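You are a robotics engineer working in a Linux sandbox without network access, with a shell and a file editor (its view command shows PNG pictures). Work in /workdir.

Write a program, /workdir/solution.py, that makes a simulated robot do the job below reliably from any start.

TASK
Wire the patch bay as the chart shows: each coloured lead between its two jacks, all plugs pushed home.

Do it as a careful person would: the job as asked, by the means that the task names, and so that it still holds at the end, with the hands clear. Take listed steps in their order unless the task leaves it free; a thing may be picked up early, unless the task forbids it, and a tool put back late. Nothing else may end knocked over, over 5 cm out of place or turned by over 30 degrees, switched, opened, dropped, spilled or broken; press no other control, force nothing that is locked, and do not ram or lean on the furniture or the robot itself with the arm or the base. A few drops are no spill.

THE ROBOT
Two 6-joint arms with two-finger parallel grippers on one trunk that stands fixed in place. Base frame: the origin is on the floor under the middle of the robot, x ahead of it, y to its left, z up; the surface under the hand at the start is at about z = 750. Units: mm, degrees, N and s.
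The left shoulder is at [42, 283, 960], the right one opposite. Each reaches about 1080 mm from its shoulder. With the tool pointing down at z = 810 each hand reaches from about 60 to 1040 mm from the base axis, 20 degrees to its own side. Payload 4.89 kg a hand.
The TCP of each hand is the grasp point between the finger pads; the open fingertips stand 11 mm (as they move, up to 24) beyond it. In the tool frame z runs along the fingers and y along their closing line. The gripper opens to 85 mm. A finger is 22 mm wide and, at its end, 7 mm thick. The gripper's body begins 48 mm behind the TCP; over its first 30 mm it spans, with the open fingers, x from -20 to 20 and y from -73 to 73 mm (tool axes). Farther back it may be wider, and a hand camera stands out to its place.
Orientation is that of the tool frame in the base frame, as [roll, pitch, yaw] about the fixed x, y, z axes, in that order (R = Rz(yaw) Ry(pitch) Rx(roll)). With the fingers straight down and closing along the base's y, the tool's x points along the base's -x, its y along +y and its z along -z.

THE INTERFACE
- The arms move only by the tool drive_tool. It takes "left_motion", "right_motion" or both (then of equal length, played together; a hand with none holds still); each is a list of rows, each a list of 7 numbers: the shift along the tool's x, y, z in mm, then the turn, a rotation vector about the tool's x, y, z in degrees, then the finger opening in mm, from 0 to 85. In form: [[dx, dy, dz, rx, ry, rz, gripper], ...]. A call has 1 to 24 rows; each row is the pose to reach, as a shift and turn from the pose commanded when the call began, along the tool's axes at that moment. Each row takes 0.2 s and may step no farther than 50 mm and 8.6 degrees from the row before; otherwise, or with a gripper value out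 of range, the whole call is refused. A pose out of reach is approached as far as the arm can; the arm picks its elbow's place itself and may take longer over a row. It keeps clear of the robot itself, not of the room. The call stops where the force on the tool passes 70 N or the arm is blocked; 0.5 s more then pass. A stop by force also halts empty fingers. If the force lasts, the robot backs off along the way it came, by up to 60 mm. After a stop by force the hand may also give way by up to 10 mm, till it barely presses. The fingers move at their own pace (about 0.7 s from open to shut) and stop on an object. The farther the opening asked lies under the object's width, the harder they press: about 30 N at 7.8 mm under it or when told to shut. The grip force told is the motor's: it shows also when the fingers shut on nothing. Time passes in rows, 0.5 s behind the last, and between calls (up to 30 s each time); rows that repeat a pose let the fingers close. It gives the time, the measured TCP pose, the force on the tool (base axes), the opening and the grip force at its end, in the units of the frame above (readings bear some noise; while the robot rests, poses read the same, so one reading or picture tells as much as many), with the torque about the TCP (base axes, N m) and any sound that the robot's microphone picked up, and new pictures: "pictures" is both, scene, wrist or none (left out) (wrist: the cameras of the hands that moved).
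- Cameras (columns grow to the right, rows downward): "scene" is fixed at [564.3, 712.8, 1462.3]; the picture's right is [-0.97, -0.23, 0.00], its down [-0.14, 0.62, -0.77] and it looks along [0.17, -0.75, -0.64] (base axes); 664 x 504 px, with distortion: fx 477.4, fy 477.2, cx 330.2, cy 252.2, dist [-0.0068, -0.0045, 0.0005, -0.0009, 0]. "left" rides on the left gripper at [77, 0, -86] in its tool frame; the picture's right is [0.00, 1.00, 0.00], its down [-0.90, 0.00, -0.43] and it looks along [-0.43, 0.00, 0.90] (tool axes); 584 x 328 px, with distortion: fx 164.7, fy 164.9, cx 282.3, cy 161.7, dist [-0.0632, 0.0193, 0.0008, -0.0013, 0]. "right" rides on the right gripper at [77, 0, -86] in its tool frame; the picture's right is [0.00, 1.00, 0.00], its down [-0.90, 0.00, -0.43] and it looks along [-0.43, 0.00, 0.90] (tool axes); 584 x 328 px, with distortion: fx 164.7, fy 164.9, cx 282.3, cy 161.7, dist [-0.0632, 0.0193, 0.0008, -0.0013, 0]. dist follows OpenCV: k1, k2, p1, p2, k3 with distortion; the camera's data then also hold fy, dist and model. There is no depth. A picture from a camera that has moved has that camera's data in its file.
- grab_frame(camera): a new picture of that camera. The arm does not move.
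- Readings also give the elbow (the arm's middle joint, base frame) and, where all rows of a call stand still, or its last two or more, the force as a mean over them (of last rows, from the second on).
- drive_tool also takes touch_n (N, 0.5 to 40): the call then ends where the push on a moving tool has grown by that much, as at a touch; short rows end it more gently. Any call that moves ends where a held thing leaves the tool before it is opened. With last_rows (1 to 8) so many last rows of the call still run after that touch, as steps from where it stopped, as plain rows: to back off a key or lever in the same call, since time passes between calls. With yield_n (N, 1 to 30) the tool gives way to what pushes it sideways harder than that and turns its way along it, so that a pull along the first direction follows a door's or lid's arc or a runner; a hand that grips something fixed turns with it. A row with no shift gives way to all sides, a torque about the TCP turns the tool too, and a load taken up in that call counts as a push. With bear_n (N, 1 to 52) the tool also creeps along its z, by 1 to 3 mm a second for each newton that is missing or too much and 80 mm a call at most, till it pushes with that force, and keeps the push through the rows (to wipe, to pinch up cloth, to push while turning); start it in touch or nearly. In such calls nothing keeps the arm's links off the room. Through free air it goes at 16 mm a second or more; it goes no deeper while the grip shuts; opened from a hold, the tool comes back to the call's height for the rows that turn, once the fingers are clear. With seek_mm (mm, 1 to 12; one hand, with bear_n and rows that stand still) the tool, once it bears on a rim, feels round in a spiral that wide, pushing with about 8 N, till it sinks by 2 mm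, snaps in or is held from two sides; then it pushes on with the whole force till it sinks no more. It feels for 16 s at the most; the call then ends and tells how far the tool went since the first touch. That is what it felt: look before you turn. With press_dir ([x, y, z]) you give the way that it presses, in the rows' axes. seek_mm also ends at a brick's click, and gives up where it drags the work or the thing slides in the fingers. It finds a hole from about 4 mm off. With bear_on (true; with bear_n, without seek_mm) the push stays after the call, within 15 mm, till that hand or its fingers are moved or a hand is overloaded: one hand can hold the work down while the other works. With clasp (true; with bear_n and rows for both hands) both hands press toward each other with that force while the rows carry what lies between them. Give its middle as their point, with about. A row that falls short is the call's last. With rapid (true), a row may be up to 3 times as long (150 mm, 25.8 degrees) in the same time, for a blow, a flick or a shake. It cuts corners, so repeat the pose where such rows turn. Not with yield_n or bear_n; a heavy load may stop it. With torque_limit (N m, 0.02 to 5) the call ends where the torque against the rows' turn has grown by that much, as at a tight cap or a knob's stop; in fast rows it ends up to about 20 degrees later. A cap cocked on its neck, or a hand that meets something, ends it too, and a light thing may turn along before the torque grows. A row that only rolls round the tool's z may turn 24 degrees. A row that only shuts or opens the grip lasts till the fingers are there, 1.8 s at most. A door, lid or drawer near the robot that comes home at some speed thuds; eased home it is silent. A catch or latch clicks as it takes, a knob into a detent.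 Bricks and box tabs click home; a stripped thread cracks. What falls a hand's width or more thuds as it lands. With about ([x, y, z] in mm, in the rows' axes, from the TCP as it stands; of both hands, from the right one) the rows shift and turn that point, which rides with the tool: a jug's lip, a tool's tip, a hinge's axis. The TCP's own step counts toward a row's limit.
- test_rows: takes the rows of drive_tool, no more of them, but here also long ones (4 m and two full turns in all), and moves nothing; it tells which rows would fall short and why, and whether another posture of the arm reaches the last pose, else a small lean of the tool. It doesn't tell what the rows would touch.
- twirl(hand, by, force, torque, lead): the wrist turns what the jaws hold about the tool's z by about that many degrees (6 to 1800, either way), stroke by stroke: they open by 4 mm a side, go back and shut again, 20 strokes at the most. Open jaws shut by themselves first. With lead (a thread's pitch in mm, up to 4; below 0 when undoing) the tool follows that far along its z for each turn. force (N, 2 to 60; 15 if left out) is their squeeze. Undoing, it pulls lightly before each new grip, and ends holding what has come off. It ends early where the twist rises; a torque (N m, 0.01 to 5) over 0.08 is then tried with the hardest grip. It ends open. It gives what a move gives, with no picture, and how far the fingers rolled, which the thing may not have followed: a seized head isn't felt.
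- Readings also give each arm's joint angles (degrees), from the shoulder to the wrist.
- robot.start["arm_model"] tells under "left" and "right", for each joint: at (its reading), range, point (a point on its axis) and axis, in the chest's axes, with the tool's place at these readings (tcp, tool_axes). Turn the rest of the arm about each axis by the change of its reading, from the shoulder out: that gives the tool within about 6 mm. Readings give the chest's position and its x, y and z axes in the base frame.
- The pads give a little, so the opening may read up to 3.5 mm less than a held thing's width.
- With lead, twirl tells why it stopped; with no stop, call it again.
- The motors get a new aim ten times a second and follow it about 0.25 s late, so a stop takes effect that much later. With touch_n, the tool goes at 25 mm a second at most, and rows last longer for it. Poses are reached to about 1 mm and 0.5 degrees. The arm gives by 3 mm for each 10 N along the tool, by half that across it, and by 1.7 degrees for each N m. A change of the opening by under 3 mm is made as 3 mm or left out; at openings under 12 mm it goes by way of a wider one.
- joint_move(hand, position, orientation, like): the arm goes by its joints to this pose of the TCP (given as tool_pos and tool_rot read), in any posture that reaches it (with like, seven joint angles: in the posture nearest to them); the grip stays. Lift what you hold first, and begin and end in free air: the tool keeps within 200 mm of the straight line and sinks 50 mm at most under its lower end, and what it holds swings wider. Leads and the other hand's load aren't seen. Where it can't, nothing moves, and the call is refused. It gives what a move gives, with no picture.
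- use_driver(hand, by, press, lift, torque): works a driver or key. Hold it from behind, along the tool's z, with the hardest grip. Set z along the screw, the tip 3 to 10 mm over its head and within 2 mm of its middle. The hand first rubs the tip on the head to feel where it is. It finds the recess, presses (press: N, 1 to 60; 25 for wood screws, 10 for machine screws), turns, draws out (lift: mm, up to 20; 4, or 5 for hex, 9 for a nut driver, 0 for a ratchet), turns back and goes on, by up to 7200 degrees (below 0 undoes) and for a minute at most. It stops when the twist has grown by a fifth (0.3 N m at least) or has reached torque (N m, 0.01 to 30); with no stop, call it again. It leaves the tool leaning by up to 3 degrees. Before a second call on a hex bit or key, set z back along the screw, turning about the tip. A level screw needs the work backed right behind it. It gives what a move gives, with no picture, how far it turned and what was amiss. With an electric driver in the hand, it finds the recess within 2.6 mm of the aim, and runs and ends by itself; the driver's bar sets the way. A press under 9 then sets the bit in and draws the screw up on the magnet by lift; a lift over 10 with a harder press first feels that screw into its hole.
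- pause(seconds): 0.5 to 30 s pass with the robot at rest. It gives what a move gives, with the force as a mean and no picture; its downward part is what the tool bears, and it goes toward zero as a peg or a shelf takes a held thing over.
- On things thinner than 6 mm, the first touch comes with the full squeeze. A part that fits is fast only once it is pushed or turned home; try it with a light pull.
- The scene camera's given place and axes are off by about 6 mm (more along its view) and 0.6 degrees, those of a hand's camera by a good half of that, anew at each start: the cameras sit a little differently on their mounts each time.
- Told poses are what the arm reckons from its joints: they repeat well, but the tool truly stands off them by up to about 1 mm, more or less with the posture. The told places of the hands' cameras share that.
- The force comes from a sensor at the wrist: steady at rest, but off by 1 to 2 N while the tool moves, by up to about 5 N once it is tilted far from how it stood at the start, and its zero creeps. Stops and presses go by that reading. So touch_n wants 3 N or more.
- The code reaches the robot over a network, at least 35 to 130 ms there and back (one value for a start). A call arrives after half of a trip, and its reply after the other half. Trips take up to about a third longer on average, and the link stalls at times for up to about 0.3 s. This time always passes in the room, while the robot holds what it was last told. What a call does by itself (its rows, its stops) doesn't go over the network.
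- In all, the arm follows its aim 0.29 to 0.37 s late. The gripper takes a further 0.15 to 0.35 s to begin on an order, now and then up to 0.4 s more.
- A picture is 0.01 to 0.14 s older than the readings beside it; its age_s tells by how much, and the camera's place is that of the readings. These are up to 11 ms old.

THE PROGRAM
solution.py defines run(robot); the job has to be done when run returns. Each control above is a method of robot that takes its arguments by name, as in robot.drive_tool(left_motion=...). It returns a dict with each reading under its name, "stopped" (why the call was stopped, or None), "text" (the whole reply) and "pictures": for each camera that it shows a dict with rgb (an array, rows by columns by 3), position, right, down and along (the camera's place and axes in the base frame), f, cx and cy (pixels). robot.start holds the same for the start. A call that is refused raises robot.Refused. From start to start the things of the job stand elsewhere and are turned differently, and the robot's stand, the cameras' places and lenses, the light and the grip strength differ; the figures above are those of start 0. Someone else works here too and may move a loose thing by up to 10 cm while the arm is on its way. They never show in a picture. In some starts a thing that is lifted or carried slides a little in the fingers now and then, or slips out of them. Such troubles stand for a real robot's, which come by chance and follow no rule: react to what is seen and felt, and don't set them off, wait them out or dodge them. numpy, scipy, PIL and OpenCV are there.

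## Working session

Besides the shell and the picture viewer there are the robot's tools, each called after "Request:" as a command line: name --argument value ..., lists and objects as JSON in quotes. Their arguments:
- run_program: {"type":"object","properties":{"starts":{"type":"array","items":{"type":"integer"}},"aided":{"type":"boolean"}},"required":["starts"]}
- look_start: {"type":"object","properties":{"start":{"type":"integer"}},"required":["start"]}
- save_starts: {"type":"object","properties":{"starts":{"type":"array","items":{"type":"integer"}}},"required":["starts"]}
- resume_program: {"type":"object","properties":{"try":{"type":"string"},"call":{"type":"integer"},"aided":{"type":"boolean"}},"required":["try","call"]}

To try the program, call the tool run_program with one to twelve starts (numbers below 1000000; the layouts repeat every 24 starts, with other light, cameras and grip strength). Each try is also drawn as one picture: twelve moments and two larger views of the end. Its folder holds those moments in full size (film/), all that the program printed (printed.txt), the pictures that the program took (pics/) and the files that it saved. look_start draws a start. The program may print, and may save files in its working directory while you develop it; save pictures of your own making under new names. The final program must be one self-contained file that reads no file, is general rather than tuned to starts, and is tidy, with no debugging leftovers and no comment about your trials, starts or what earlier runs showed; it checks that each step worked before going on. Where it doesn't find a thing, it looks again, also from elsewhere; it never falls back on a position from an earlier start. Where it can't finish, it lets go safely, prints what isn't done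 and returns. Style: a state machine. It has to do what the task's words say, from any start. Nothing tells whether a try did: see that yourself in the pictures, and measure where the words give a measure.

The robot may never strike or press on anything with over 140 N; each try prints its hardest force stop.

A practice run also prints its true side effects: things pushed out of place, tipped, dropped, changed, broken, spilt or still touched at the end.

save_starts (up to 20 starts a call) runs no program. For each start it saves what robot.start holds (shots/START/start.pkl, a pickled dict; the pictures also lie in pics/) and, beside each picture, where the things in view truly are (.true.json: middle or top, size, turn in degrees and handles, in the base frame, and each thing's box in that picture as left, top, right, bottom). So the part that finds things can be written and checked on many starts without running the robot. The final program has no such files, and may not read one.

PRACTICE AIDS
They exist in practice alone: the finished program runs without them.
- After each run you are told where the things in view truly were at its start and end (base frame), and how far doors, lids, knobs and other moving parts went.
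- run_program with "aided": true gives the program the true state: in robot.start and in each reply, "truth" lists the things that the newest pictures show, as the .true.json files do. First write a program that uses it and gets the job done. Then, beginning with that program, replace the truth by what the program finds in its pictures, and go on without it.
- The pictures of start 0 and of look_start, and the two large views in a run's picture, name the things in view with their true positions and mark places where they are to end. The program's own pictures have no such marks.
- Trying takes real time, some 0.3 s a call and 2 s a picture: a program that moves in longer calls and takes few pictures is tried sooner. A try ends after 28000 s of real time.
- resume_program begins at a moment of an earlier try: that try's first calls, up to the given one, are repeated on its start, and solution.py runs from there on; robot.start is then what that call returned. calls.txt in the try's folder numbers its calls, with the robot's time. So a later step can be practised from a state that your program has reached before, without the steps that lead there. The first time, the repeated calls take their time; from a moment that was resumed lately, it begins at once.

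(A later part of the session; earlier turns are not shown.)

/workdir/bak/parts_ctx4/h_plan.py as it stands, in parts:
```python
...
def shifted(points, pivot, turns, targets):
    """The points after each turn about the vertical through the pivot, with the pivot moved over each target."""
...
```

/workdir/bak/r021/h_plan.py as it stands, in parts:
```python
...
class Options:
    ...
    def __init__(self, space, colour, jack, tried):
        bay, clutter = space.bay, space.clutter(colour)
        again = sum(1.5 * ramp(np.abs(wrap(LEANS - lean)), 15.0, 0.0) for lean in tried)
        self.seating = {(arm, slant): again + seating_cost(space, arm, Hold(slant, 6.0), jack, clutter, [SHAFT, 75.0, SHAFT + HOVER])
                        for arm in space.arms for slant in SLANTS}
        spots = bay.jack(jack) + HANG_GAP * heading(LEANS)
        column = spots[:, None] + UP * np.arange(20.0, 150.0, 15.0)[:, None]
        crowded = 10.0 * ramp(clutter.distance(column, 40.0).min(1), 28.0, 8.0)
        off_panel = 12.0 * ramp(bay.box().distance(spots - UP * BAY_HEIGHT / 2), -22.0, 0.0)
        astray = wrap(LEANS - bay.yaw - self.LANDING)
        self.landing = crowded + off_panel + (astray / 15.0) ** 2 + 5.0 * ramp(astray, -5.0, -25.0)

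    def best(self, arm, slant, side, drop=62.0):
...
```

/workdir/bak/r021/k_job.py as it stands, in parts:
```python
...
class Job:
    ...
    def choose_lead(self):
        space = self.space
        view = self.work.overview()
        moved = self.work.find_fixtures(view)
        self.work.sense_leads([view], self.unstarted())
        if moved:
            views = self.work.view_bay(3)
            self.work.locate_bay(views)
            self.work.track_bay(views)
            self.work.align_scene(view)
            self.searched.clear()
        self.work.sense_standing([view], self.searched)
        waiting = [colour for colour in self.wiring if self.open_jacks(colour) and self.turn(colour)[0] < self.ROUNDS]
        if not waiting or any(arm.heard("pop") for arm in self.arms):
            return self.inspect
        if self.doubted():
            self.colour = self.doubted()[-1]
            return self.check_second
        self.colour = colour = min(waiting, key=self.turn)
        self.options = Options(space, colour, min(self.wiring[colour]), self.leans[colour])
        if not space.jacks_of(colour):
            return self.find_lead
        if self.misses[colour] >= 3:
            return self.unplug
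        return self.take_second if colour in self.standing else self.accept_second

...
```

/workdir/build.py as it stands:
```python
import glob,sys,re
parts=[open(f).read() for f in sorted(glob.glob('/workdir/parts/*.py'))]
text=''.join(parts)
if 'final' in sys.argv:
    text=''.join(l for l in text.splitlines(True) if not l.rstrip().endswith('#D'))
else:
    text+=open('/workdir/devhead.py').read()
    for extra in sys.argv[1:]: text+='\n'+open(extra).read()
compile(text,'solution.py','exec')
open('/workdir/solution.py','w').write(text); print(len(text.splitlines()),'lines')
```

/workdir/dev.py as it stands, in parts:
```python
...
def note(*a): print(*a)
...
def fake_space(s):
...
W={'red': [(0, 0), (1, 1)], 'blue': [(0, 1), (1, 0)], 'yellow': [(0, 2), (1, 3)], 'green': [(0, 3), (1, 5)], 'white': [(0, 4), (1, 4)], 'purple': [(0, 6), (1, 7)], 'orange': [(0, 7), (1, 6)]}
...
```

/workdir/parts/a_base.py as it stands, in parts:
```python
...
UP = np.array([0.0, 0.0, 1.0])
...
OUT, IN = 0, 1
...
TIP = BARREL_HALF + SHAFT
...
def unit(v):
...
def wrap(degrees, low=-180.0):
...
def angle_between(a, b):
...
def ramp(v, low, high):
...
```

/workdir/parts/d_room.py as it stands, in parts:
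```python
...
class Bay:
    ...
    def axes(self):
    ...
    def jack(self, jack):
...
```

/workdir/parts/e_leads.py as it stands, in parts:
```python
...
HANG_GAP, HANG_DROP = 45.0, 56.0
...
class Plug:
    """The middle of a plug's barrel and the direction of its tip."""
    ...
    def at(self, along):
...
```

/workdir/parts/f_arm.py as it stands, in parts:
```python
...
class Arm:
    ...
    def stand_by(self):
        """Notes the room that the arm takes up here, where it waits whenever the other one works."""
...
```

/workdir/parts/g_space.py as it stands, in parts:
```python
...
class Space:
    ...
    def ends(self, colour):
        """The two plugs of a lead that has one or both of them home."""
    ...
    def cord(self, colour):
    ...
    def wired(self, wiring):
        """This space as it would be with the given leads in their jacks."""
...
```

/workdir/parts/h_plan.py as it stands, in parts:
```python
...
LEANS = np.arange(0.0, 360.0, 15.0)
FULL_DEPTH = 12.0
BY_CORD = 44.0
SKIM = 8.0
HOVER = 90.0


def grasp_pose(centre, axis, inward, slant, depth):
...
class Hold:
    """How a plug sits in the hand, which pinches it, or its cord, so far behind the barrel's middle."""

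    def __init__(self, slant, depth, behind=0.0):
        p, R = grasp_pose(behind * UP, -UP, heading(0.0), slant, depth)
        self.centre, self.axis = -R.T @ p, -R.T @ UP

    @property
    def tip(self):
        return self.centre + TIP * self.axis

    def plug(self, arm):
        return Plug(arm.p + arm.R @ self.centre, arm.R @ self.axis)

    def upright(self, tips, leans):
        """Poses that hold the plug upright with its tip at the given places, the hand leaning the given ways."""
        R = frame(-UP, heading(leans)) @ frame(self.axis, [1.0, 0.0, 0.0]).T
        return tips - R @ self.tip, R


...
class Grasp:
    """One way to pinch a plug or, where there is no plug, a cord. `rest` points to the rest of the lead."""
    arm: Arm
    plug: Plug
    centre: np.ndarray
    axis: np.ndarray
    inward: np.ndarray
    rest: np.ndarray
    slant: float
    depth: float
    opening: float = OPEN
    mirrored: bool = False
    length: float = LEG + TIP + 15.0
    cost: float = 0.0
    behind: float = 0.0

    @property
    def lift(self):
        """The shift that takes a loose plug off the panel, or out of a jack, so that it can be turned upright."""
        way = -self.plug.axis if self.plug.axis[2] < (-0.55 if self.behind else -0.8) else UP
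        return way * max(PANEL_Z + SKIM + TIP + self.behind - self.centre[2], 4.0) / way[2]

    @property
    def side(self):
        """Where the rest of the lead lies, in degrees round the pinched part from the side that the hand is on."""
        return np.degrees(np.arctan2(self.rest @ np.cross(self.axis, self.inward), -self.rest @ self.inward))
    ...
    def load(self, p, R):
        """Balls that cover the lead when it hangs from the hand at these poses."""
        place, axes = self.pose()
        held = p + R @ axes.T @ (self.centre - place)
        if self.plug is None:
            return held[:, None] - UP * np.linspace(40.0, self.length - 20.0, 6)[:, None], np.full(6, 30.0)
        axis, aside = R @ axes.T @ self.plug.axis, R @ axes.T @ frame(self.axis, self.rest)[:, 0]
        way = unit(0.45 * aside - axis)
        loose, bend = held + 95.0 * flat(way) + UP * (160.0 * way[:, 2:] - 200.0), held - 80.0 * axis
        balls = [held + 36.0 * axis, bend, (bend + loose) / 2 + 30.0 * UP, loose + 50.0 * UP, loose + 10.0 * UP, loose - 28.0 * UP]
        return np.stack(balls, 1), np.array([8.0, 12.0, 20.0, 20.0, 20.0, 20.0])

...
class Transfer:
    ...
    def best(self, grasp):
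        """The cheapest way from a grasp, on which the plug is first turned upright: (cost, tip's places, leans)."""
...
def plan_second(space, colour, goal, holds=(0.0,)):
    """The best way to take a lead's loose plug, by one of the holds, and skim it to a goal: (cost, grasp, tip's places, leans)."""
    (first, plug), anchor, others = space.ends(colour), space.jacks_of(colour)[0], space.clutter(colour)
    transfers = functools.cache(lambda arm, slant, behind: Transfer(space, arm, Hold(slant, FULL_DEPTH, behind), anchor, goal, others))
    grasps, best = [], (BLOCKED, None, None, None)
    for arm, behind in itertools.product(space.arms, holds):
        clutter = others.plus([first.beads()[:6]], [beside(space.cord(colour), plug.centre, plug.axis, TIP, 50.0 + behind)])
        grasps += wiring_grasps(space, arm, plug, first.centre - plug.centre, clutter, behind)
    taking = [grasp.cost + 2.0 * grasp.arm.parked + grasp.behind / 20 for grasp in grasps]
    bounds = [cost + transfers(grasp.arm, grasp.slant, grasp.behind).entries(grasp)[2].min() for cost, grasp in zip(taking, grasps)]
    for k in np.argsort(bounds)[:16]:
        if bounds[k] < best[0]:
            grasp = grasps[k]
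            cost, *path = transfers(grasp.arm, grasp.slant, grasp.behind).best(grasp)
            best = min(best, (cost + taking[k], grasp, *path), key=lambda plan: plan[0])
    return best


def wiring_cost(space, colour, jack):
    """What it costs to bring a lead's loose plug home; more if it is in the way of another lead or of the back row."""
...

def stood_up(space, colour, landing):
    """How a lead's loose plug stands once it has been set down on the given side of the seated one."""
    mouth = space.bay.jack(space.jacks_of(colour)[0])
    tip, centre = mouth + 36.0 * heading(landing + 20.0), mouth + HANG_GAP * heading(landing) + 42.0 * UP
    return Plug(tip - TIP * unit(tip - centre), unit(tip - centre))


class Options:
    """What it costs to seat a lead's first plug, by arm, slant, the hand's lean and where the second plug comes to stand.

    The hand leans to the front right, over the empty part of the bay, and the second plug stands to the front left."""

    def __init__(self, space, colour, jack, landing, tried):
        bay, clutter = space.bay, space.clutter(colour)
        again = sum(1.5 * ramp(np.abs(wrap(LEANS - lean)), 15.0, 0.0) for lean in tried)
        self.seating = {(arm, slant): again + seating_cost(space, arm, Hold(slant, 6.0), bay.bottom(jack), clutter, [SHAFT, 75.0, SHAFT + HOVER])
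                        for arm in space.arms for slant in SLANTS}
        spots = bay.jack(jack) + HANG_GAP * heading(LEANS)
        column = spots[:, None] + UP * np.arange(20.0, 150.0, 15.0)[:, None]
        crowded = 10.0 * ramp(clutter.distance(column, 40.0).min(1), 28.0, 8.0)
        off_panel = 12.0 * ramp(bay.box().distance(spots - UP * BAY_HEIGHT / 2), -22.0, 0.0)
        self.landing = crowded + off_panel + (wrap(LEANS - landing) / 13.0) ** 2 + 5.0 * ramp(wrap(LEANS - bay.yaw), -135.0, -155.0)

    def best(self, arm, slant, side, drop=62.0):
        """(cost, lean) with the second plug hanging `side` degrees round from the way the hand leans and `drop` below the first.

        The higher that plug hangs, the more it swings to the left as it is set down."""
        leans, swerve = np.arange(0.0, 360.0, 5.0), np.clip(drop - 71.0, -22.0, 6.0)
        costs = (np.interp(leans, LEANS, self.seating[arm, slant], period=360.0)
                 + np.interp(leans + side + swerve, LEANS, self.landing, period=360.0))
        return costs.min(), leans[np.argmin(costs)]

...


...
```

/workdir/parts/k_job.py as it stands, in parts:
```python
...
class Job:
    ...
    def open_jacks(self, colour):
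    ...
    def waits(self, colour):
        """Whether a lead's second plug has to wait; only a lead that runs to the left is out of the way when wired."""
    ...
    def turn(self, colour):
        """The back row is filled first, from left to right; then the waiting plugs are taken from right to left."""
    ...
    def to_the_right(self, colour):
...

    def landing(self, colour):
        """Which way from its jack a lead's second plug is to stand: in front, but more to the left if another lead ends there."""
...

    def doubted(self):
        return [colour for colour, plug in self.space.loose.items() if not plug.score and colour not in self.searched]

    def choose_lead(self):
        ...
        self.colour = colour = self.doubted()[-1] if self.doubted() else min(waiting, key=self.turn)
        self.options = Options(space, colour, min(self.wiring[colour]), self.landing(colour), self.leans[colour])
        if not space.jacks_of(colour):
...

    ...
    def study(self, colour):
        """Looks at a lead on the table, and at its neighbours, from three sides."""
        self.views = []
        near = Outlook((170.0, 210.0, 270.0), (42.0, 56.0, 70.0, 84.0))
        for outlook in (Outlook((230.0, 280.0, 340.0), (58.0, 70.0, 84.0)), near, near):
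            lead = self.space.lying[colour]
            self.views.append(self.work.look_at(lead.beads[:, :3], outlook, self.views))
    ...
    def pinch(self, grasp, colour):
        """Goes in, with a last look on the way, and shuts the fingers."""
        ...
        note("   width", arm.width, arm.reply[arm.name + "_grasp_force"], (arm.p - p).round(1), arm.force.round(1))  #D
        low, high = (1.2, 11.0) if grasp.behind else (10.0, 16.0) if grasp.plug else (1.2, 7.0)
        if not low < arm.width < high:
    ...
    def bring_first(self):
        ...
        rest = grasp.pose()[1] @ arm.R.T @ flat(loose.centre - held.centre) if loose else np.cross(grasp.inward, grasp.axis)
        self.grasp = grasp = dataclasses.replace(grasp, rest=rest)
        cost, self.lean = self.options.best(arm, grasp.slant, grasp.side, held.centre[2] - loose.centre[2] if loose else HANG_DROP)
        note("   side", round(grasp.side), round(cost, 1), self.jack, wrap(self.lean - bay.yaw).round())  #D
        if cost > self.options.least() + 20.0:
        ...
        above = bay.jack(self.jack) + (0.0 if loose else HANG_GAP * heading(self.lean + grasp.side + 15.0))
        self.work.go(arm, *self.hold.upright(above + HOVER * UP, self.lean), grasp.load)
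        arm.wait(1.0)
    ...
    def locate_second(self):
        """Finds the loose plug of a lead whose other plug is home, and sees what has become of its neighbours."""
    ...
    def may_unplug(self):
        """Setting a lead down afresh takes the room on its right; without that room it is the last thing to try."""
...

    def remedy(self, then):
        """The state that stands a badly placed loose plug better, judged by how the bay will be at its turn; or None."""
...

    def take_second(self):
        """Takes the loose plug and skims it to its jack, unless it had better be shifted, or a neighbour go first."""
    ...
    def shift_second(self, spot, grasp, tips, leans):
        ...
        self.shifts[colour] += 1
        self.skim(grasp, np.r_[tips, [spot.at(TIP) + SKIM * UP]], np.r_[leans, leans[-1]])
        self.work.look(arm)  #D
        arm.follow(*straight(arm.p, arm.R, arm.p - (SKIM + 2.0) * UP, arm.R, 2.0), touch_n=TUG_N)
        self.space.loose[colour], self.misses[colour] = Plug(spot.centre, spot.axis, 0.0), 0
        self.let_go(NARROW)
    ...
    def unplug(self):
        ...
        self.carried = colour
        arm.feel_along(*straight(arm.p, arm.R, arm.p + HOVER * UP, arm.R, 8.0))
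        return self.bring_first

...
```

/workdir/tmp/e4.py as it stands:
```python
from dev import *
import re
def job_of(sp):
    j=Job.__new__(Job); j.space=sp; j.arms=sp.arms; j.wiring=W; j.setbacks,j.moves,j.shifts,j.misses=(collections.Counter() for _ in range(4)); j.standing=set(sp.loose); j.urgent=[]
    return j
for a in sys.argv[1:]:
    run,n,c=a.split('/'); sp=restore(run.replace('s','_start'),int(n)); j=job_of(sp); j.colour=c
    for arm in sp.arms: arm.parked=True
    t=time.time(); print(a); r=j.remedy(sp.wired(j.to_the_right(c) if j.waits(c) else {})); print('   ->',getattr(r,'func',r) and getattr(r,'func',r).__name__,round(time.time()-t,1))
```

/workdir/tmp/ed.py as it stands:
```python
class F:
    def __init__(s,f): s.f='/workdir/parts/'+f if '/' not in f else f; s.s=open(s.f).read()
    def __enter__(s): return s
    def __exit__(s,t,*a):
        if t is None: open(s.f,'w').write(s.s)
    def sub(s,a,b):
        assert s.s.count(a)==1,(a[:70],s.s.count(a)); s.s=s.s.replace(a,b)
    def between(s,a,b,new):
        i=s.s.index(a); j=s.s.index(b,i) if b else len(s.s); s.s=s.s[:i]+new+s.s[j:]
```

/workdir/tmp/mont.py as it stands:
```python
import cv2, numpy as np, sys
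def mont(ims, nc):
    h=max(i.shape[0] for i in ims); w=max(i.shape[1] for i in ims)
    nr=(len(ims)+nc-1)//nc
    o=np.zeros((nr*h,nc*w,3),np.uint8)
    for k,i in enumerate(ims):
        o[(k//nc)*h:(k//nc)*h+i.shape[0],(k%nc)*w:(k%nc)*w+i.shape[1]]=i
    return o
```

```bash
cd /workdir; for s in 3 5 7 20 41 45; do echo == $s; grep -E "PARK|PLAN|SETBACK|hanging|  width" runs/023_start$s/log.txt | sed -E 's/^\[ *[0-9.]+ c[0-9]+ (p[0-9]+)\] +/\1 /' | awk '/PARK/{printf "\n%s", $0; next} /PLAN/{printf " |%s %s %s %s", $5,$6,$7,$8; next} /width/{printf " w%s", $3; next} /hanging/{printf "\n   hang %s %s %s %s",$3,$4,$5,$6; next} {printf " !! %s", substr($0,1,70)}' | tr -s ' '; echo; done
```

```text
== 3
 w13.6
 hang [-45. -24. -62.] [0.2]
p29 PARK red 0 [-13. -41. 28.] tip [-15. -40. -18.] tilt 3 |2.5 left 35.0 44.0 w3.7
p35 PARK red 1 [-13. -42. 29.] tip [-10. -42. -17.] tilt 4 |0.4 left 35.0 0.0 w13.9
p41 PARK red 2 [ -8. -35. 28.] tip [ -3. -36. -17.] tilt 6 |2.5 left 35.0 44.0 w3.7
p47 PARK red 3 [ -7. -35. 28.] tip [ -1. -38. -17.] tilt 7 |0.3 left 35.0 0.0 w13.6
p53 PARK red 4 [-10. -35. 28.] tip [-14. -34. -18.] tilt 5 w13.6
 hang [-34. -25. -56.] [0.2]
p66 PARK yellow 0 [-16. -40. 25.] tip [ 6. -39. -16.] tilt 29 |2.7 left 35.0 44.0 w0.0 !! p67 SETBACK the fingers stopped at 0 mm
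p71 PARK yellow 1 [ 21. -49. 12.] tip [ 61. -57. -10.] tilt 61 |0.3 left 35.0 0.0 w13.9
p78 PARK yellow 2 [-14. -33. 27.] tip [ -0. -33. -17.] tilt 18 |2.8 left 35.0 44.0 w0.0 !! p79 SETBACK the fingers stopped at 0 mm
p83 PARK yellow 3 [ 7. -63. 6.] tip [ 40. -90. -10.] tilt 69 |13.4 left 45.0 0.0 w7.1 !! p84 SETBACK the fingers stopped at 7 mm
p89 PARK yellow 4 [ 18. -61. 8.] tip [ 56. -82. -8.] tilt 70 w13.9
 hang [-44. -9. -62.] [0.2]
p103 PARK purple 0 [-24. -34. 24.] tip [ -5. -35. -17.] tilt 25 |4.7 left 35.0 44.0 w3.7
p109 PARK purple 1 [-27. -42. 27.] tip [-17. -51. -17.] tilt 17 |2.5 left 35.0 0.0 w13.9
p115 PARK purple 2 [-22. -29. 24.] tip [ -5. -35. -18.] tilt 24 |4.8 left 35.0 44.0 w3.7
p121 PARK purple 3 [-19. -38. 22.] tip [ 1. -51. -18.] tilt 30 |2.2 left 35.0 0.0 w13.9
p128 PARK purple 4 [-20. -32. 29.] tip [-14. -34. -17.] tilt 8
== 5
 w13.6
 hang [-36. -16. -44.] [0.2]
p29 PARK red 0 [-14. -37. 25.] tip [ 4. -34. -17.] tilt 24 |2.6 right 35.0 44.0 w4.0
p35 PARK red 1 [-20. -44. 28.] tip [-21. -50. -18.] tilt 8 |0.5 left 35.0 0.0 w14.1
p41 PARK red 2 [-13. -33. 27.] tip [ -2. -40. -17.] tilt 17 |2.6 right 35.0 44.0 w4.0
p47 PARK red 3 [-13. -38. 25.] tip [ 4. -48. -17.] tilt 25 |0.1 right 35.0 0.0 w13.6
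p53 PARK red 4 [-17. -33. 28.] tip [-13. -31. -18.] tilt 5 w3.5 w14.1
 hang [ -45. 24. -104.]
p71 PARK yellow 0 [-48. -56. 22.] tip [-38. -66. -21.] tilt 18 |2.8 right 35.0 44.0 w4.0
p77 PARK yellow 1 [ 30. -78. -5.] tip [ 74. -91. -10.] tilt 83 |1000.0 
p80 PARK yellow 2 [ 29. -79. -4.] tip [ 73. -94. -8.] tilt 85 |111.7 left 45.0 44.0
p83 PARK yellow 3 [ 29. -79. -4.] tip [ 73. -93. -8.] tilt 85 |1000.0 
p86 PARK yellow 4 [ 29. -79. -4.] tip [ 72. -94. -8.] tilt 85 w4.0 w13.6 w14.1
 hang [-42. 31. -74.] [0.2]
p109 PARK purple 0 [-31. -36. 26.] tip [-16. -37. -17.] tilt 20 |3.0 right 35.0 44.0 w3.5
p115 PARK purple 1 [-32. -42. 28.] tip [-20. -44. -17.] tilt 15 |0.6 right 35.0 0.0 w14.1
p121 PARK purple 2 [-24. -39. 23.] tip [ -0. -39. -16.] tilt 32 |3.0 right 35.0 44.0 w3.5
p127 PARK purple 3 [-25. -40. 20.] tip [ 1. -54. -15.] tilt 40 |0.2 right 35.0 0.0 w13.6
p133 PARK purple 4 [-20. -35. 28.] tip [-16. -31. -17.] tilt 7
== 7
 w13.5
 hang [-42. 0. -56.] [0.2]
p29 PARK red 0 [ -9. -37. 24.] tip [ 10. -31. -18.] tilt 25 |2.6 right 35.0 44.0 w3.5
p35 PARK red 1 [-16. -44. 27.] tip [ -8. -54. -17.] tilt 16 |0.5 left 35.0 0.0 w13.5
p41 PARK red 2 [ -9. -37. 28.] tip [ -3. -35. -18.] tilt 8 |2.6 left 35.0 44.0 w4.1
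p47 PARK red 3 [ -9. -43. 25.] tip [ 9. -46. -17.] tilt 24 |0.2 left 35.0 0.0 w13.5
p53 PARK red 4 [-14. -36. 28.] tip [-14. -34. -18.] tilt 3 w4.1 w14.0
 hang [-52. 7. -68.] [0.]
p71 PARK yellow 0 [-27. -41. 23.] tip [ -5. -44. -17.] tilt 30 |4.2 left 45.0 44.0 w0.0 !! p72 SETBACK the fingers stopped at 0 mm
p76 PARK yellow 1 [ 9. -80. 13.] tip [ 40. -103. -12.] tilt 58 |1.7 right 45.0 0.0 w13.5
p83 PARK yellow 2 [-18. -36. 27.] tip [ -2. -33. -17.] tilt 20 |2.9 left 35.0 44.0 w4.1
p90 PARK yellow 3 [ -0. -69. 15.] tip [ 31. -92. -11.] tilt 56 |1.6 left 45.0 0.0 w13.5
p97 PARK yellow 4 [-22. -40. 26.] tip [-17. -25. -18.] tilt 20 w13.5
 hang [-46. 17. -68.] [0.2]
p110 PARK purple 0 [-26. -36. 25.] tip [ -9. -39. -17.] tilt 23 |2.6 right 35.0 44.0 w4.1
p116 PARK purple 1 [-28. -39. 26.] tip [-13. -51. -16.] tilt 25 |0.5 right 35.0 0.0 w14.0
p123 PARK purple 2 [-23. -29. 24.] tip [ -4. -37. -16.] tilt 27 |3.0 right 35.0 44.0 w3.5
p130 PARK purple 3 [-17. -35. 22.] tip [ 7. -47. -15.] tilt 35 |0.1 right 35.0 0.0 w14.0
p136 PARK purple 4 [-19. -33. 29.] tip [-15. -32. -17.] tilt 6
== 20
 w13.7
 hang [-42. 6. -56.] [0.2]
p29 PARK red 0 [ -9. -39. 25.] tip [ 9. -34. -17.] tilt 25 |2.6 left 35.0 44.0 w3.6
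p35 PARK red 1 [-17. -43. 27.] tip [ -7. -49. -17.] tilt 16 |0.4 left 35.0 0.0 w14.1
p41 PARK red 2 [-13. -40. 27.] tip [ -3. -36. -18.] tilt 14 |2.6 left 35.0 44.0 w3.6
p47 PARK red 3 [-14. -43. 29.] tip [-16. -40. -17.] tilt 5 |0.3 left 35.0 0.0 w14.1
p53 PARK red 4 [-14. -37. 28.] tip [-15. -32. -17.] tilt 6 w14.1
 hang [-38. 37. -80.] [0.2]
p66 PARK yellow 0 [-36. -51. 28.] tip [-32. -42. -17.] tilt 12 |2.7 left 35.0 44.0 w3.6
p72 PARK yellow 1 [-32. -54. 28.] tip [-22. -51. -17.] tilt 12 |0.5 left 35.0 0.0 w14.1
p78 PARK yellow 2 [ 8. -58. 10.] tip [ 45. -66. -16.] tilt 55 |56.2 left 45.0 44.0 w4.0
p84 PARK yellow 3 [ -34. -114. -29.] tip [ -8. -131. -64.] tilt 42 |6.7 right 35.0 0.0 w13.7
p90 PARK yellow 4 [ -26. -113. -33.] tip [ 2. -128. -67.] tilt 43
p94 PARK red 4 [-49. -30. -23.] tip [-56. -22. -68.] tilt 14 w13.7 w14.1
 hang [-32. 31. -62.] [0.2]
p121 PARK purple 0 [-34. -27. 27.] tip [-17. -33. -16.] tilt 23 |2.8 right 35.0 44.0 w4.0
p127 PARK purple 1 [ -4. -72. 12.] tip [ 22. -100. -13.] tilt 57 |1.4 right 35.0 0.0 w14.1
p133 PARK purple 2 [-24. -23. 21.] tip [ 1. -43. -12.] tilt 45 |4.4 right 45.0 44.0 w4.0
p139 PARK purple 3 [-19. -28. 20.] tip [ 7. -39. -16.] tilt 37 |0.2 right 35.0 0.0 w14.1
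p145 PARK purple 4 [-26. -29. 28.] tip [-17. -31. -17.] tilt 12
== 41
 w13.5
 hang [-38. 32. -68.] [0.2]
p29 PARK red 0 [-13. -39. 24.] tip [ 5. -37. -18.] tilt 24 |2.8 left 35.0 44.0 w3.5
p35 PARK red 1 [-21. -43. 28.] tip [-29. -42. -17.] tilt 10 |0.4 right 35.0 0.0 w13.5
p41 PARK red 2 [-11. -34. 27.] tip [ -1. -39. -18.] tilt 14 |2.7 left 35.0 44.0 w4.1
p47 PARK red 3 [-11. -35. 27.] tip [ -4. -39. -18.] tilt 11 |0.1 left 35.0 0.0 w14.0
p53 PARK red 4 [-15. -36. 28.] tip [-14. -35. -18.] tilt 2 w4.1 w14.0
 hang [-42. 23. -56.] [0.]
p71 PARK yellow 0 [-23. -42. 25.] tip [ -2. -46. -16.] tilt 27 |2.8 right 35.0 44.0 w0.0 !! p72 SETBACK the fingers stopped at 0 mm
p76 PARK yellow 1 [ 0. -62. 13.] tip [ 33. -83. -12.] tilt 57 |1.4 left 45.0 0.0 w14.0
p83 PARK yellow 2 [-22. -33. 24.] tip [ -1. -36. -17.] tilt 27 |6.7 right 45.0 44.0 w4.1
p89 PARK yellow 3 [ 10. -57. 11.] tip [ 45. -66. -18.] tilt 52 |1.5 right 45.0 0.0 w14.0
p95 PARK yellow 4 [-20. -39. 27.] tip [-18. -30. -18.] tilt 11 w13.5
 hang [-30. 39. -68.] [0.2]
p108 PARK purple 0 [-28. -33. 24.] tip [ -9. -37. -17.] tilt 25 |4.1 left 45.0 44.0 w4.1
p114 PARK purple 1 [-30. -37. 24.] tip [-15. -49. -18.] tilt 25 |0.5 left 35.0 0.0 w14.0
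p120 PARK purple 2 [-22. -29. 23.] tip [ -3. -40. -17.] tilt 29 |2.9 left 35.0 44.0 w4.1
p127 PARK purple 3 [-22. -35. 20.] tip [ 2. -46. -17.] tilt 35 |0.3 left 35.0 0.0 w14.0
p133 PARK purple 4 [-21. -30. 27.] tip [-14. -35. -18.] tilt 10
== 45
 w13.7
 hang [-41. -9. -50.] [0.2]
p29 PARK red 0 [ -9. -39. 24.] tip [ 9. -34. -17.] tilt 24 |2.8 left 35.0 44.0 w3.6
p35 PARK red 1 [-17. -46. 29.] tip [-24. -47. -17.] tilt 8 |0.4 left 35.0 0.0 w13.7
p41 PARK red 2 [ -9. -36. 28.] tip [ -1. -36. -17.] tilt 9 |2.5 left 35.0 44.0 w4.0
p47 PARK red 3 [-10. -39. 26.] tip [ 4. -46. -17.] tilt 20 |0.2 left 35.0 0.0 w14.0
p53 PARK red 4 [-16. -37. 28.] tip [-14. -33. -18.] tilt 5 w0.0 !! p58 SETBACK the fingers stopped at 0 mm w3.6 w14.0
 hang [-46. 13. -62.] [0.2]
p76 PARK yellow 0 [-14. -44. 25.] tip [ 7. -40. -16.] tilt 28 |3.1 right 35.0 44.0 w3.6
p82 PARK yellow 1 [-21. -46. 26.] tip [ -6. -51. -18.] tilt 20 |0.4 left 35.0 0.0 w13.7
p88 PARK yellow 2 [ -8. -39. 28.] tip [ -2. -36. -17.] tilt 8 |2.5 left 35.0 44.0 w3.6
p94 PARK yellow 3 [-13. -47. 24.] tip [ 10. -46. -16.] tilt 29 |0.3 left 35.0 0.0 w14.0
p100 PARK yellow 4 [-19. -42. 26.] tip [-15. -30. -18.] tilt 16 w13.7 w14.0 w14.0
 hang [-42. 15. -62.] [0.2]
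p123 PARK purple 0 [-22. -36. 24.] tip [ -1. -35. -17.] tilt 26 |2.7 right 35.0 44.0 w3.6
p129 PARK purple 1 [-26. -39. 26.] tip [-12. -48. -17.] tilt 21 |0.5 right 35.0 0.0 w14.0
p135 PARK purple 2 [-22. -31. 26.] tip [ -6. -38. -17.] tilt 23 |3.0 right 35.0 44.0 w3.6
p141 PARK purple 3 [-20. -39. 23.] tip [ 2. -48. -16.] tilt 32 |0.2 right 35.0 0.0 w14.0
p147 PARK purple 4 [-19. -34. 29.] tip [-17. -29. -17.] tilt 6
```

```bash
cd /workdir; sed -i 's/^BY_CORD = 44.0/BY_NECK = 28.5/; s/BY_CORD/BY_NECK/g' parts/h_plan.py parts/k_job.py tmp/x_park.py; ./py tmp/e4.py 021s53/167/purple 021s53/183/purple 021s54/247/purple 021s54/262/green 021s55/242/purple 021s55/247/purple; python3 - <<'E'
import cv2,glob
im=cv2.imread('/workdir/runs/023_start45/d/145.png'); print(im.shape)
E
python3 tmp/pm.py 2 1.4 023s45/147 023s45/123 023s45/141 023s41/72
```

```text
021s53/167/purple
   placed purple [-15. -39.  23.] 9
   remedy gain 4.1 effort 4.3 right 35.0 28.5 0.0 [-106, -121, -136]
   -> None 2.5
021s53/183/purple
   placed purple [  7. -49.  15.] 1000
   remedy gain 995.5 effort 5.6 left 45.0 28.5 1.1 [-106, -121, -121]
   -> shift_second 1.3
021s54/247/purple
   placed purple [-13. -45.  25.] 20
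   remedy gain 15.2 effort 4.9 left 35.0 28.5 0.4 [-146, -146, -161]
   -> shift_second 3.4
021s54/262/green
   placed green [ 13. -57.  16.] 33
   remedy gain 28.1 effort 14.7 left 45.0 28.5 1.9 [-86, -86, -101, -116, -116]
   -> shift_second 3.6
021s55/242/purple
   placed purple [-10. -41.  24.] 25
   remedy gain 16.0 effort 16.9 left 45.0 28.5 2.1 [-117, -132, -132, -132]
   -> None 2.7
021s55/247/purple
   placed purple [ 13. -54.  15.] 1025
   remedy gain 1018.1 effort 25.7 left 45.0 28.5 8.8 [-102, -117, -132, -132]
   -> shift_second 1.4
(328, 584, 3)
```

View /workdir/tmp/v.png

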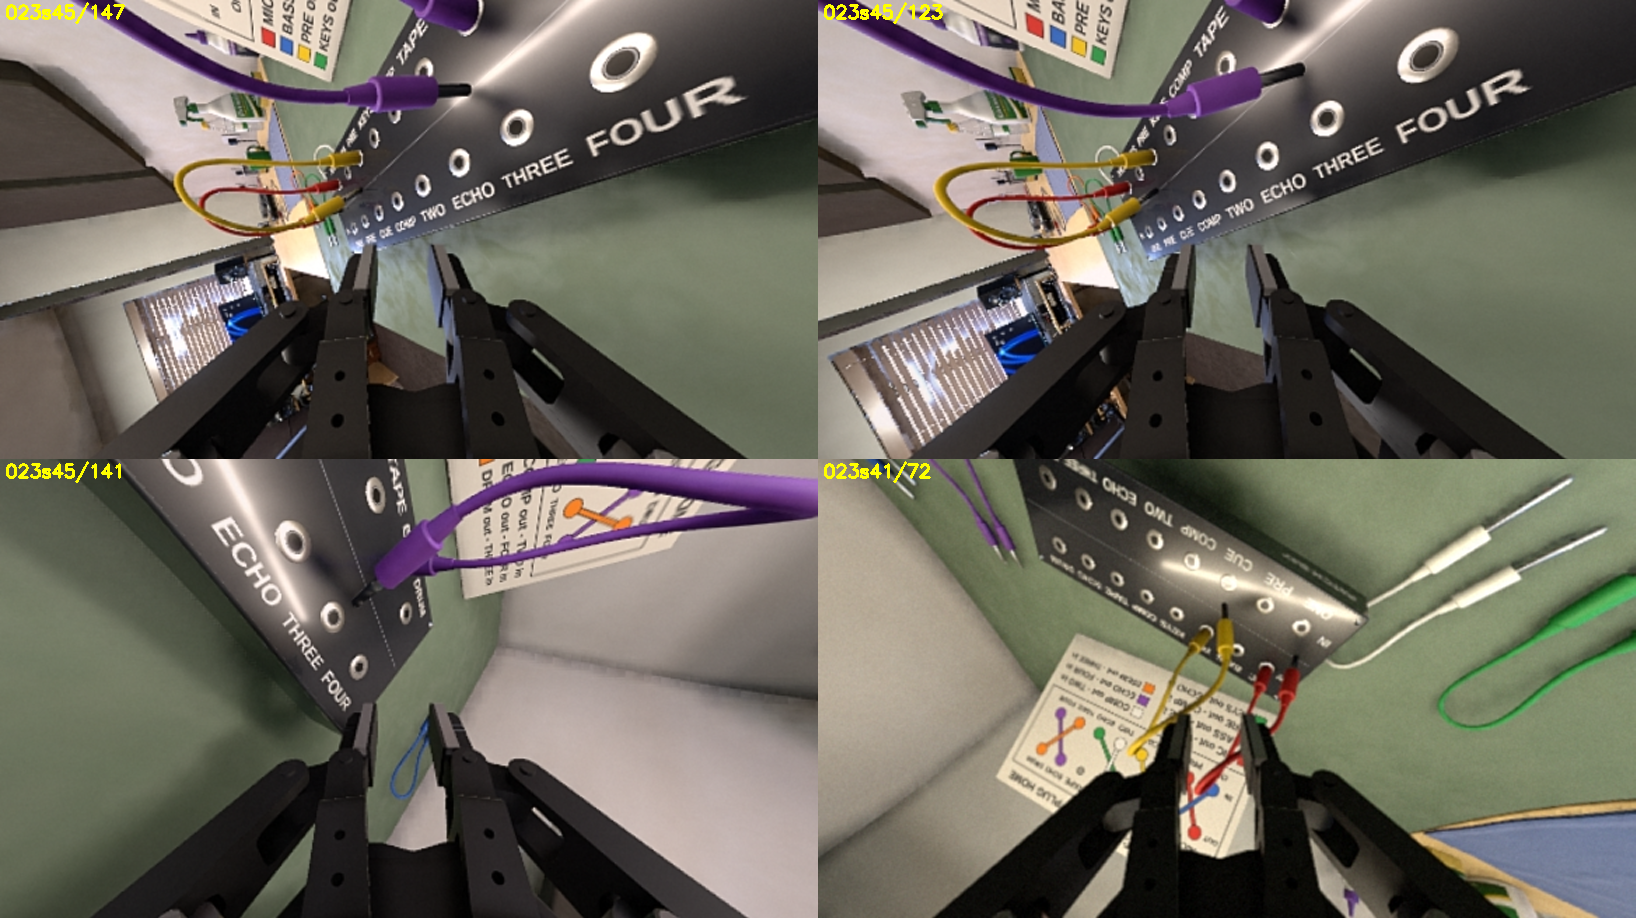

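```bash
cd /workdir; cat > tmp/e5.py <<'E'
from dev import *
from multiprocessing import Pool
XS=(5,-5,-15,-25,-35); YS=(-32,-40,-48)
def stand(sp,c,x,y):
    tip=sp.bay.jack(W[c][0])+sp.bay.axes@[x,y,0]; ax=unit(sp.bay.axes@[0.15,0.06,-1]); return Plug(tip-TIP*ax,ax)
def one(s):
    sp0,V,_=fake_space(s); out={}
    for a in sp0.arms: a.stand_by(); a.parked=True
    for c in ('red','yellow','green','white','purple'):
        sp=copy.copy(sp0); sp.seated={}; sp.loose={}
        for o in W:
            sp.seated[W[o][0]]=o
            if W[o][0][1]>W[c][0][1] or o=='blue': sp.seated[W[o][1]]=o
            else: sp.loose[o]=stand(sp,o,-12,-38)
        T=np.zeros((len(YS),len(XS)))
        for i,y in enumerate(YS):
            for k,x in enumerate(XS):
                sp.loose[c]=stand(sp,c,x,y); T[i,k]=min(wiring_cost(sp,c,W[c][1]),60)
        out[c]=T
    return out
with Pool(2) as P: R=P.map(one,[3,5,7,17,20,6])
for c in R[0]:
    A=np.array([r[c] for r in R]); print(c,XS)
    for i,y in enumerate(YS): print('  ',y,'mean',A.mean(0)[i].round(0),'max',A.max(0)[i].round(0))
E
time ./py tmp/e5.py
```

```text
red (5, -5, -15, -25, -35)
   -32 mean [8. 6. 5. 5. 4.] max [8. 6. 5. 5. 4.]
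   -40 mean [15.  7.  5.  4.  4.] max [20. 11.  5.  4.  4.]
   -48 mean [42.  7.  5.  4.  4.] max [60.  9.  5.  4.  4.]
yellow (5, -5, -15, -25, -35)
   -32 mean [3. 4. 4. 4. 5.] max [3. 4. 4. 4. 5.]
   -40 mean [3. 3. 4. 4. 4.] max [3. 4. 4. 4. 4.]
   -48 mean [3. 3. 4. 4. 4.] max [3. 3. 4. 4. 4.]
green (5, -5, -15, -25, -35)
   -32 mean [ 6.  7.  6. 11. 60.] max [ 6.  7.  6. 11. 60.]
   -40 mean [ 5.  4.  5. 12. 60.] max [ 5.  5.  5. 12. 60.]
   -48 mean [ 4.  4.  4.  8. 11.] max [ 5.  5.  4.  8. 11.]
white (5, -5, -15, -25, -35)
   -32 mean [ 3.  3.  3.  9. 60.] max [ 3.  3.  3.  9. 60.]
   -40 mean [ 3.  3.  3.  5. 42.] max [ 3.  3.  3.  5. 43.]
   -48 mean [3. 3. 3. 3. 7.] max [3. 3. 3. 3. 8.]
purple (5, -5, -15, -25, -35)
   -32 mean [27. 16.  8.  6.  6.] max [27. 16.  8.  7.  6.]
   -40 mean [37. 23.  8.  5.  5.] max [38. 23.  8.  5.  5.]
   -48 mean [60. 60. 10.  4.  4.] max [60. 60. 11.  4.  4.]
real	2m50.524s
user	5m20.988s
sys	0m0.412s
```

```bash
cd /workdir/tmp; cat > ed4.py <<'E'
from ed import F
with F('h_plan.py') as f:
    f.sub('''SKIM = 8.0
HOVER = 90.0
''','''SKIM = 8.0
HEADROOM = 34.0
HOVER = HANG_DROP + HEADROOM
''')
    f.sub('which pinches it, or its cord, so far behind the barrel','which pinches it so far behind the barrel')
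    f.sub('''    behind: float = 0.0

''','''    behind: float = 0.0
    drop: float = HANG_DROP

''')
    f.sub('''`rest` points to the rest of the lead."""''','''

    `rest` points to the rest of the lead; `drop` tells how far the other plug hangs below this one when it is upright."""''')
    f.sub('''a cord. 

''','''a cord.

''')
    f.sub('''UP * (160.0 * way[:, 2:] - 200.0)''','''UP * (160.0 * way[:, 2:] - 144.0 - self.drop)''')
    f.between('def stood_up(space','class Options:','')
    f.sub('''to the front left."""

    def __init__(self, space, colour, jack, landing, tried):''','''to the front left."""
    LANDING = -120.0

    def __init__(self, space, colour, jack, tried):''')
    f.sub('''        self.landing = crowded + off_panel + (wrap(LEANS - landing) / 13.0) ** 2 + 5.0 * ramp(wrap(LEANS - bay.yaw), -135.0, -155.0)
''','''        astray = wrap(LEANS - bay.yaw - self.LANDING)
        self.landing = crowded + off_panel + (astray / 15.0) ** 2 + 5.0 * ramp(astray, -8.0, -28.0)
''')
with F('k_job.py') as f:
    f.between('    def landing(self, colour):','    def doubted(self):','''    def waiting_spot(self, colour):
        """Where a lead's second plug waits: between the rows, and further left if another lead will end in front of it."""
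        bay, column = self.space.bay, self.column(colour)
        crossed = any(self.column(other, IN) <= column for other in self.to_the_right(colour))
        return bay.jack((OUT, column)) + bay.axes @ [-22.0 if crossed else -8.0, -37.0, 0.0]

''')
    f.sub('min(self.wiring[colour]), self.landing(colour), self.leans[colour])','min(self.wiring[colour]), self.leans[colour])')
    f.between('        self.grasp = grasp = dataclasses.replace(grasp, rest=rest)','        note("   side"','''        drop = held.centre[2] - loose.centre[2] if loose else grasp.drop
        self.grasp = grasp = dataclasses.replace(grasp, rest=rest, drop=drop)
        cost, self.lean = self.options.best(arm, grasp.slant, grasp.side, drop)
''')
    f.sub('self.hold.upright(above + HOVER * UP, self.lean), grasp.load)','self.hold.upright(above + max(drop + HEADROOM, HOVER) * UP, self.lean), grasp.load)')
    f.between('    def remedy(self, then):','    def take_second(self):','''    def remedy(self, then, fault=0.0):
        """The state that stands a badly placed loose plug better, judged by how the bay will be at its turn; or None."""
        space, colour = self.space, self.colour
        jack, spot = self.open_jacks(colour)[0], self.waiting_spot(colour)
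        cost = wiring_cost(then, colour, jack) + fault + 6.0 * self.misses[colour]
        note("   placed", colour, ((space.loose[colour].centre - space.ends(colour)[0].centre) @ space.bay.axes).round(), "tilt", round(angle_between(space.loose[colour].axis, -UP)), "cost", round(cost), "fault", round(fault))  #D
        if cost < 9.0 or self.shifts[colour] >= self.SHIFTS_A_LEAD * (1 + self.turn(colour)[0]):
            return None
        gain = cost - wiring_cost(then.shifted(colour, Plug(spot + TIP * UP, -UP)), colour, jack)
        effort, *plan = plan_second(space, colour, spot, (0.0, BY_NECK))
        note("   remedy gain", round(gain, 1), "effort", round(effort, 1), *(plan[0] and (plan[0].arm.name, plan[0].slant, plan[0].behind, round(plan[0].cost, 1), wrap(plan[2] - space.bay.yaw).round().astype(int).tolist()) or ()))  #D
        if gain > 20.0 and effort > 20.0 and self.may_unplug():
            return self.unplug
        return functools.partial(self.shift_second, spot, *plan) if effort < min(gain, 70.0) else None

    def check_second(self):
        """Looks for a loose plug that has just been set down, or that no longer shows where it stood.

        One that has to wait should stand upright, since a leaning one slides at a touch."""
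        space, colour = self.space, self.colour
        self.locate_second()
        if self.waits(colour):
            tilt = angle_between(space.loose[colour].axis, -UP) - 14.0 * self.shifts[colour]
            remedy = self.remedy(space.wired(self.to_the_right(colour)), 10.0 * ramp(tilt, 12.0, 22.0))
        else:
            remedy = self.remedy(space)
        if remedy is None:
            self.standing.add(colour)
        return remedy or self.choose_lead

''')
    f.sub('np.r_[tips, [spot.at(TIP) + SKIM * UP]]','np.r_[tips, [spot + SKIM * UP]]')
    f.sub('Plug(spot.centre, spot.axis, 0.0), 0','Plug(spot + TIP * UP, -UP, 0.0), 0')
    f.sub('low, high = (1.2, 11.0) if grasp.behind else (10.0, 16.0) if grasp.plug else (1.2, 7.0)','low, high = (6.0 if grasp.behind else 10.0, 16.0) if grasp.plug else (1.2, 7.0)')
    f.sub('''        self.views = []
        self.pinch(grasp, colour)
        arm = grasp.arm
''','''        arm, grasp.drop, self.views = grasp.arm, 1.5 * HANG_DROP, []
        self.pinch(grasp, colour)
''')
    f.sub('arm.p + HOVER * UP, arm.R, 8.0))\n        return self.bring_first','arm.p + (grasp.drop + HEADROOM) * UP, arm.R, 8.0))\n        return self.bring_first')
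with F('h_plan.py') as f:
    f.sub('grasp.behind / 20','grasp.behind / 7')
E
python3 ed4.py; cd ..; sed -n '/^class Grasp/,/def lift/p' parts/h_plan.py; python3 build.py tmp/x_abort.py;  ./py tmp/e4.py 021s53/167/purple 021s53/183/purple 021s54/247/purple 021s54/262/green 021s55/242/purple 021s55/247/purple
```

```text
class Grasp:
    """One way to pinch a plug or, where there is no plug, a cord.

    `rest` points to the rest of the lead; `drop` tells how far the other plug hangs below this one when it is upright."""
    arm: Arm
    plug: Plug
    centre: np.ndarray
    axis: np.ndarray
    inward: np.ndarray
    rest: np.ndarray
    slant: float
    depth: float
    opening: float = OPEN
    mirrored: bool = False
    length: float = LEG + TIP + 15.0
    cost: float = 0.0
    behind: float = 0.0
    drop: float = HANG_DROP

    @property
    def lift(self):
2823 lines
021s53/167/purple
   placed purple [-15. -39.  23.] tilt 26 cost 9 fault 0
   remedy gain 2.6 effort 6.8 right 35.0 28.5 0.0 [-106, -121]
   -> None 2.2
021s53/183/purple
   placed purple [  7. -49.  15.] tilt 50 cost 1000 fault 0
   remedy gain 994.6 effort 8.1 right 45.0 28.5 1.1 [-91, -106, -106]
   -> shift_second 1.2
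021s54/247/purple
   placed purple [-13. -45.  25.] tilt 27 cost 20 fault 0
   remedy gain 15.1 effort 7.0 left 35.0 28.5 0.4 [-146, -146]
   -> shift_second 2.8
021s54/262/green
   placed green [ 13. -57.  16.] tilt 42 cost 33 fault 0
   remedy gain 28.0 effort 13.3 left 45.0 28.5 1.9 [-86, -86, -101, -116, -116]
   -> shift_second 2.9
021s55/242/purple
   placed purple [-10. -41.  24.] tilt 26 cost 25 fault 0
   remedy gain 17.0 effort 11.4 left 45.0 28.5 2.1 [-117, -132, -132, -132]
   -> shift_second 2.3
021s55/247/purple
   placed purple [ 13. -54.  15.] tilt 48 cost 1025 fault 0
   remedy gain 1018.3 effort 19.7 left 45.0 28.5 8.8 [-102, -117, -132, -132]
   -> shift_second 1.3
```

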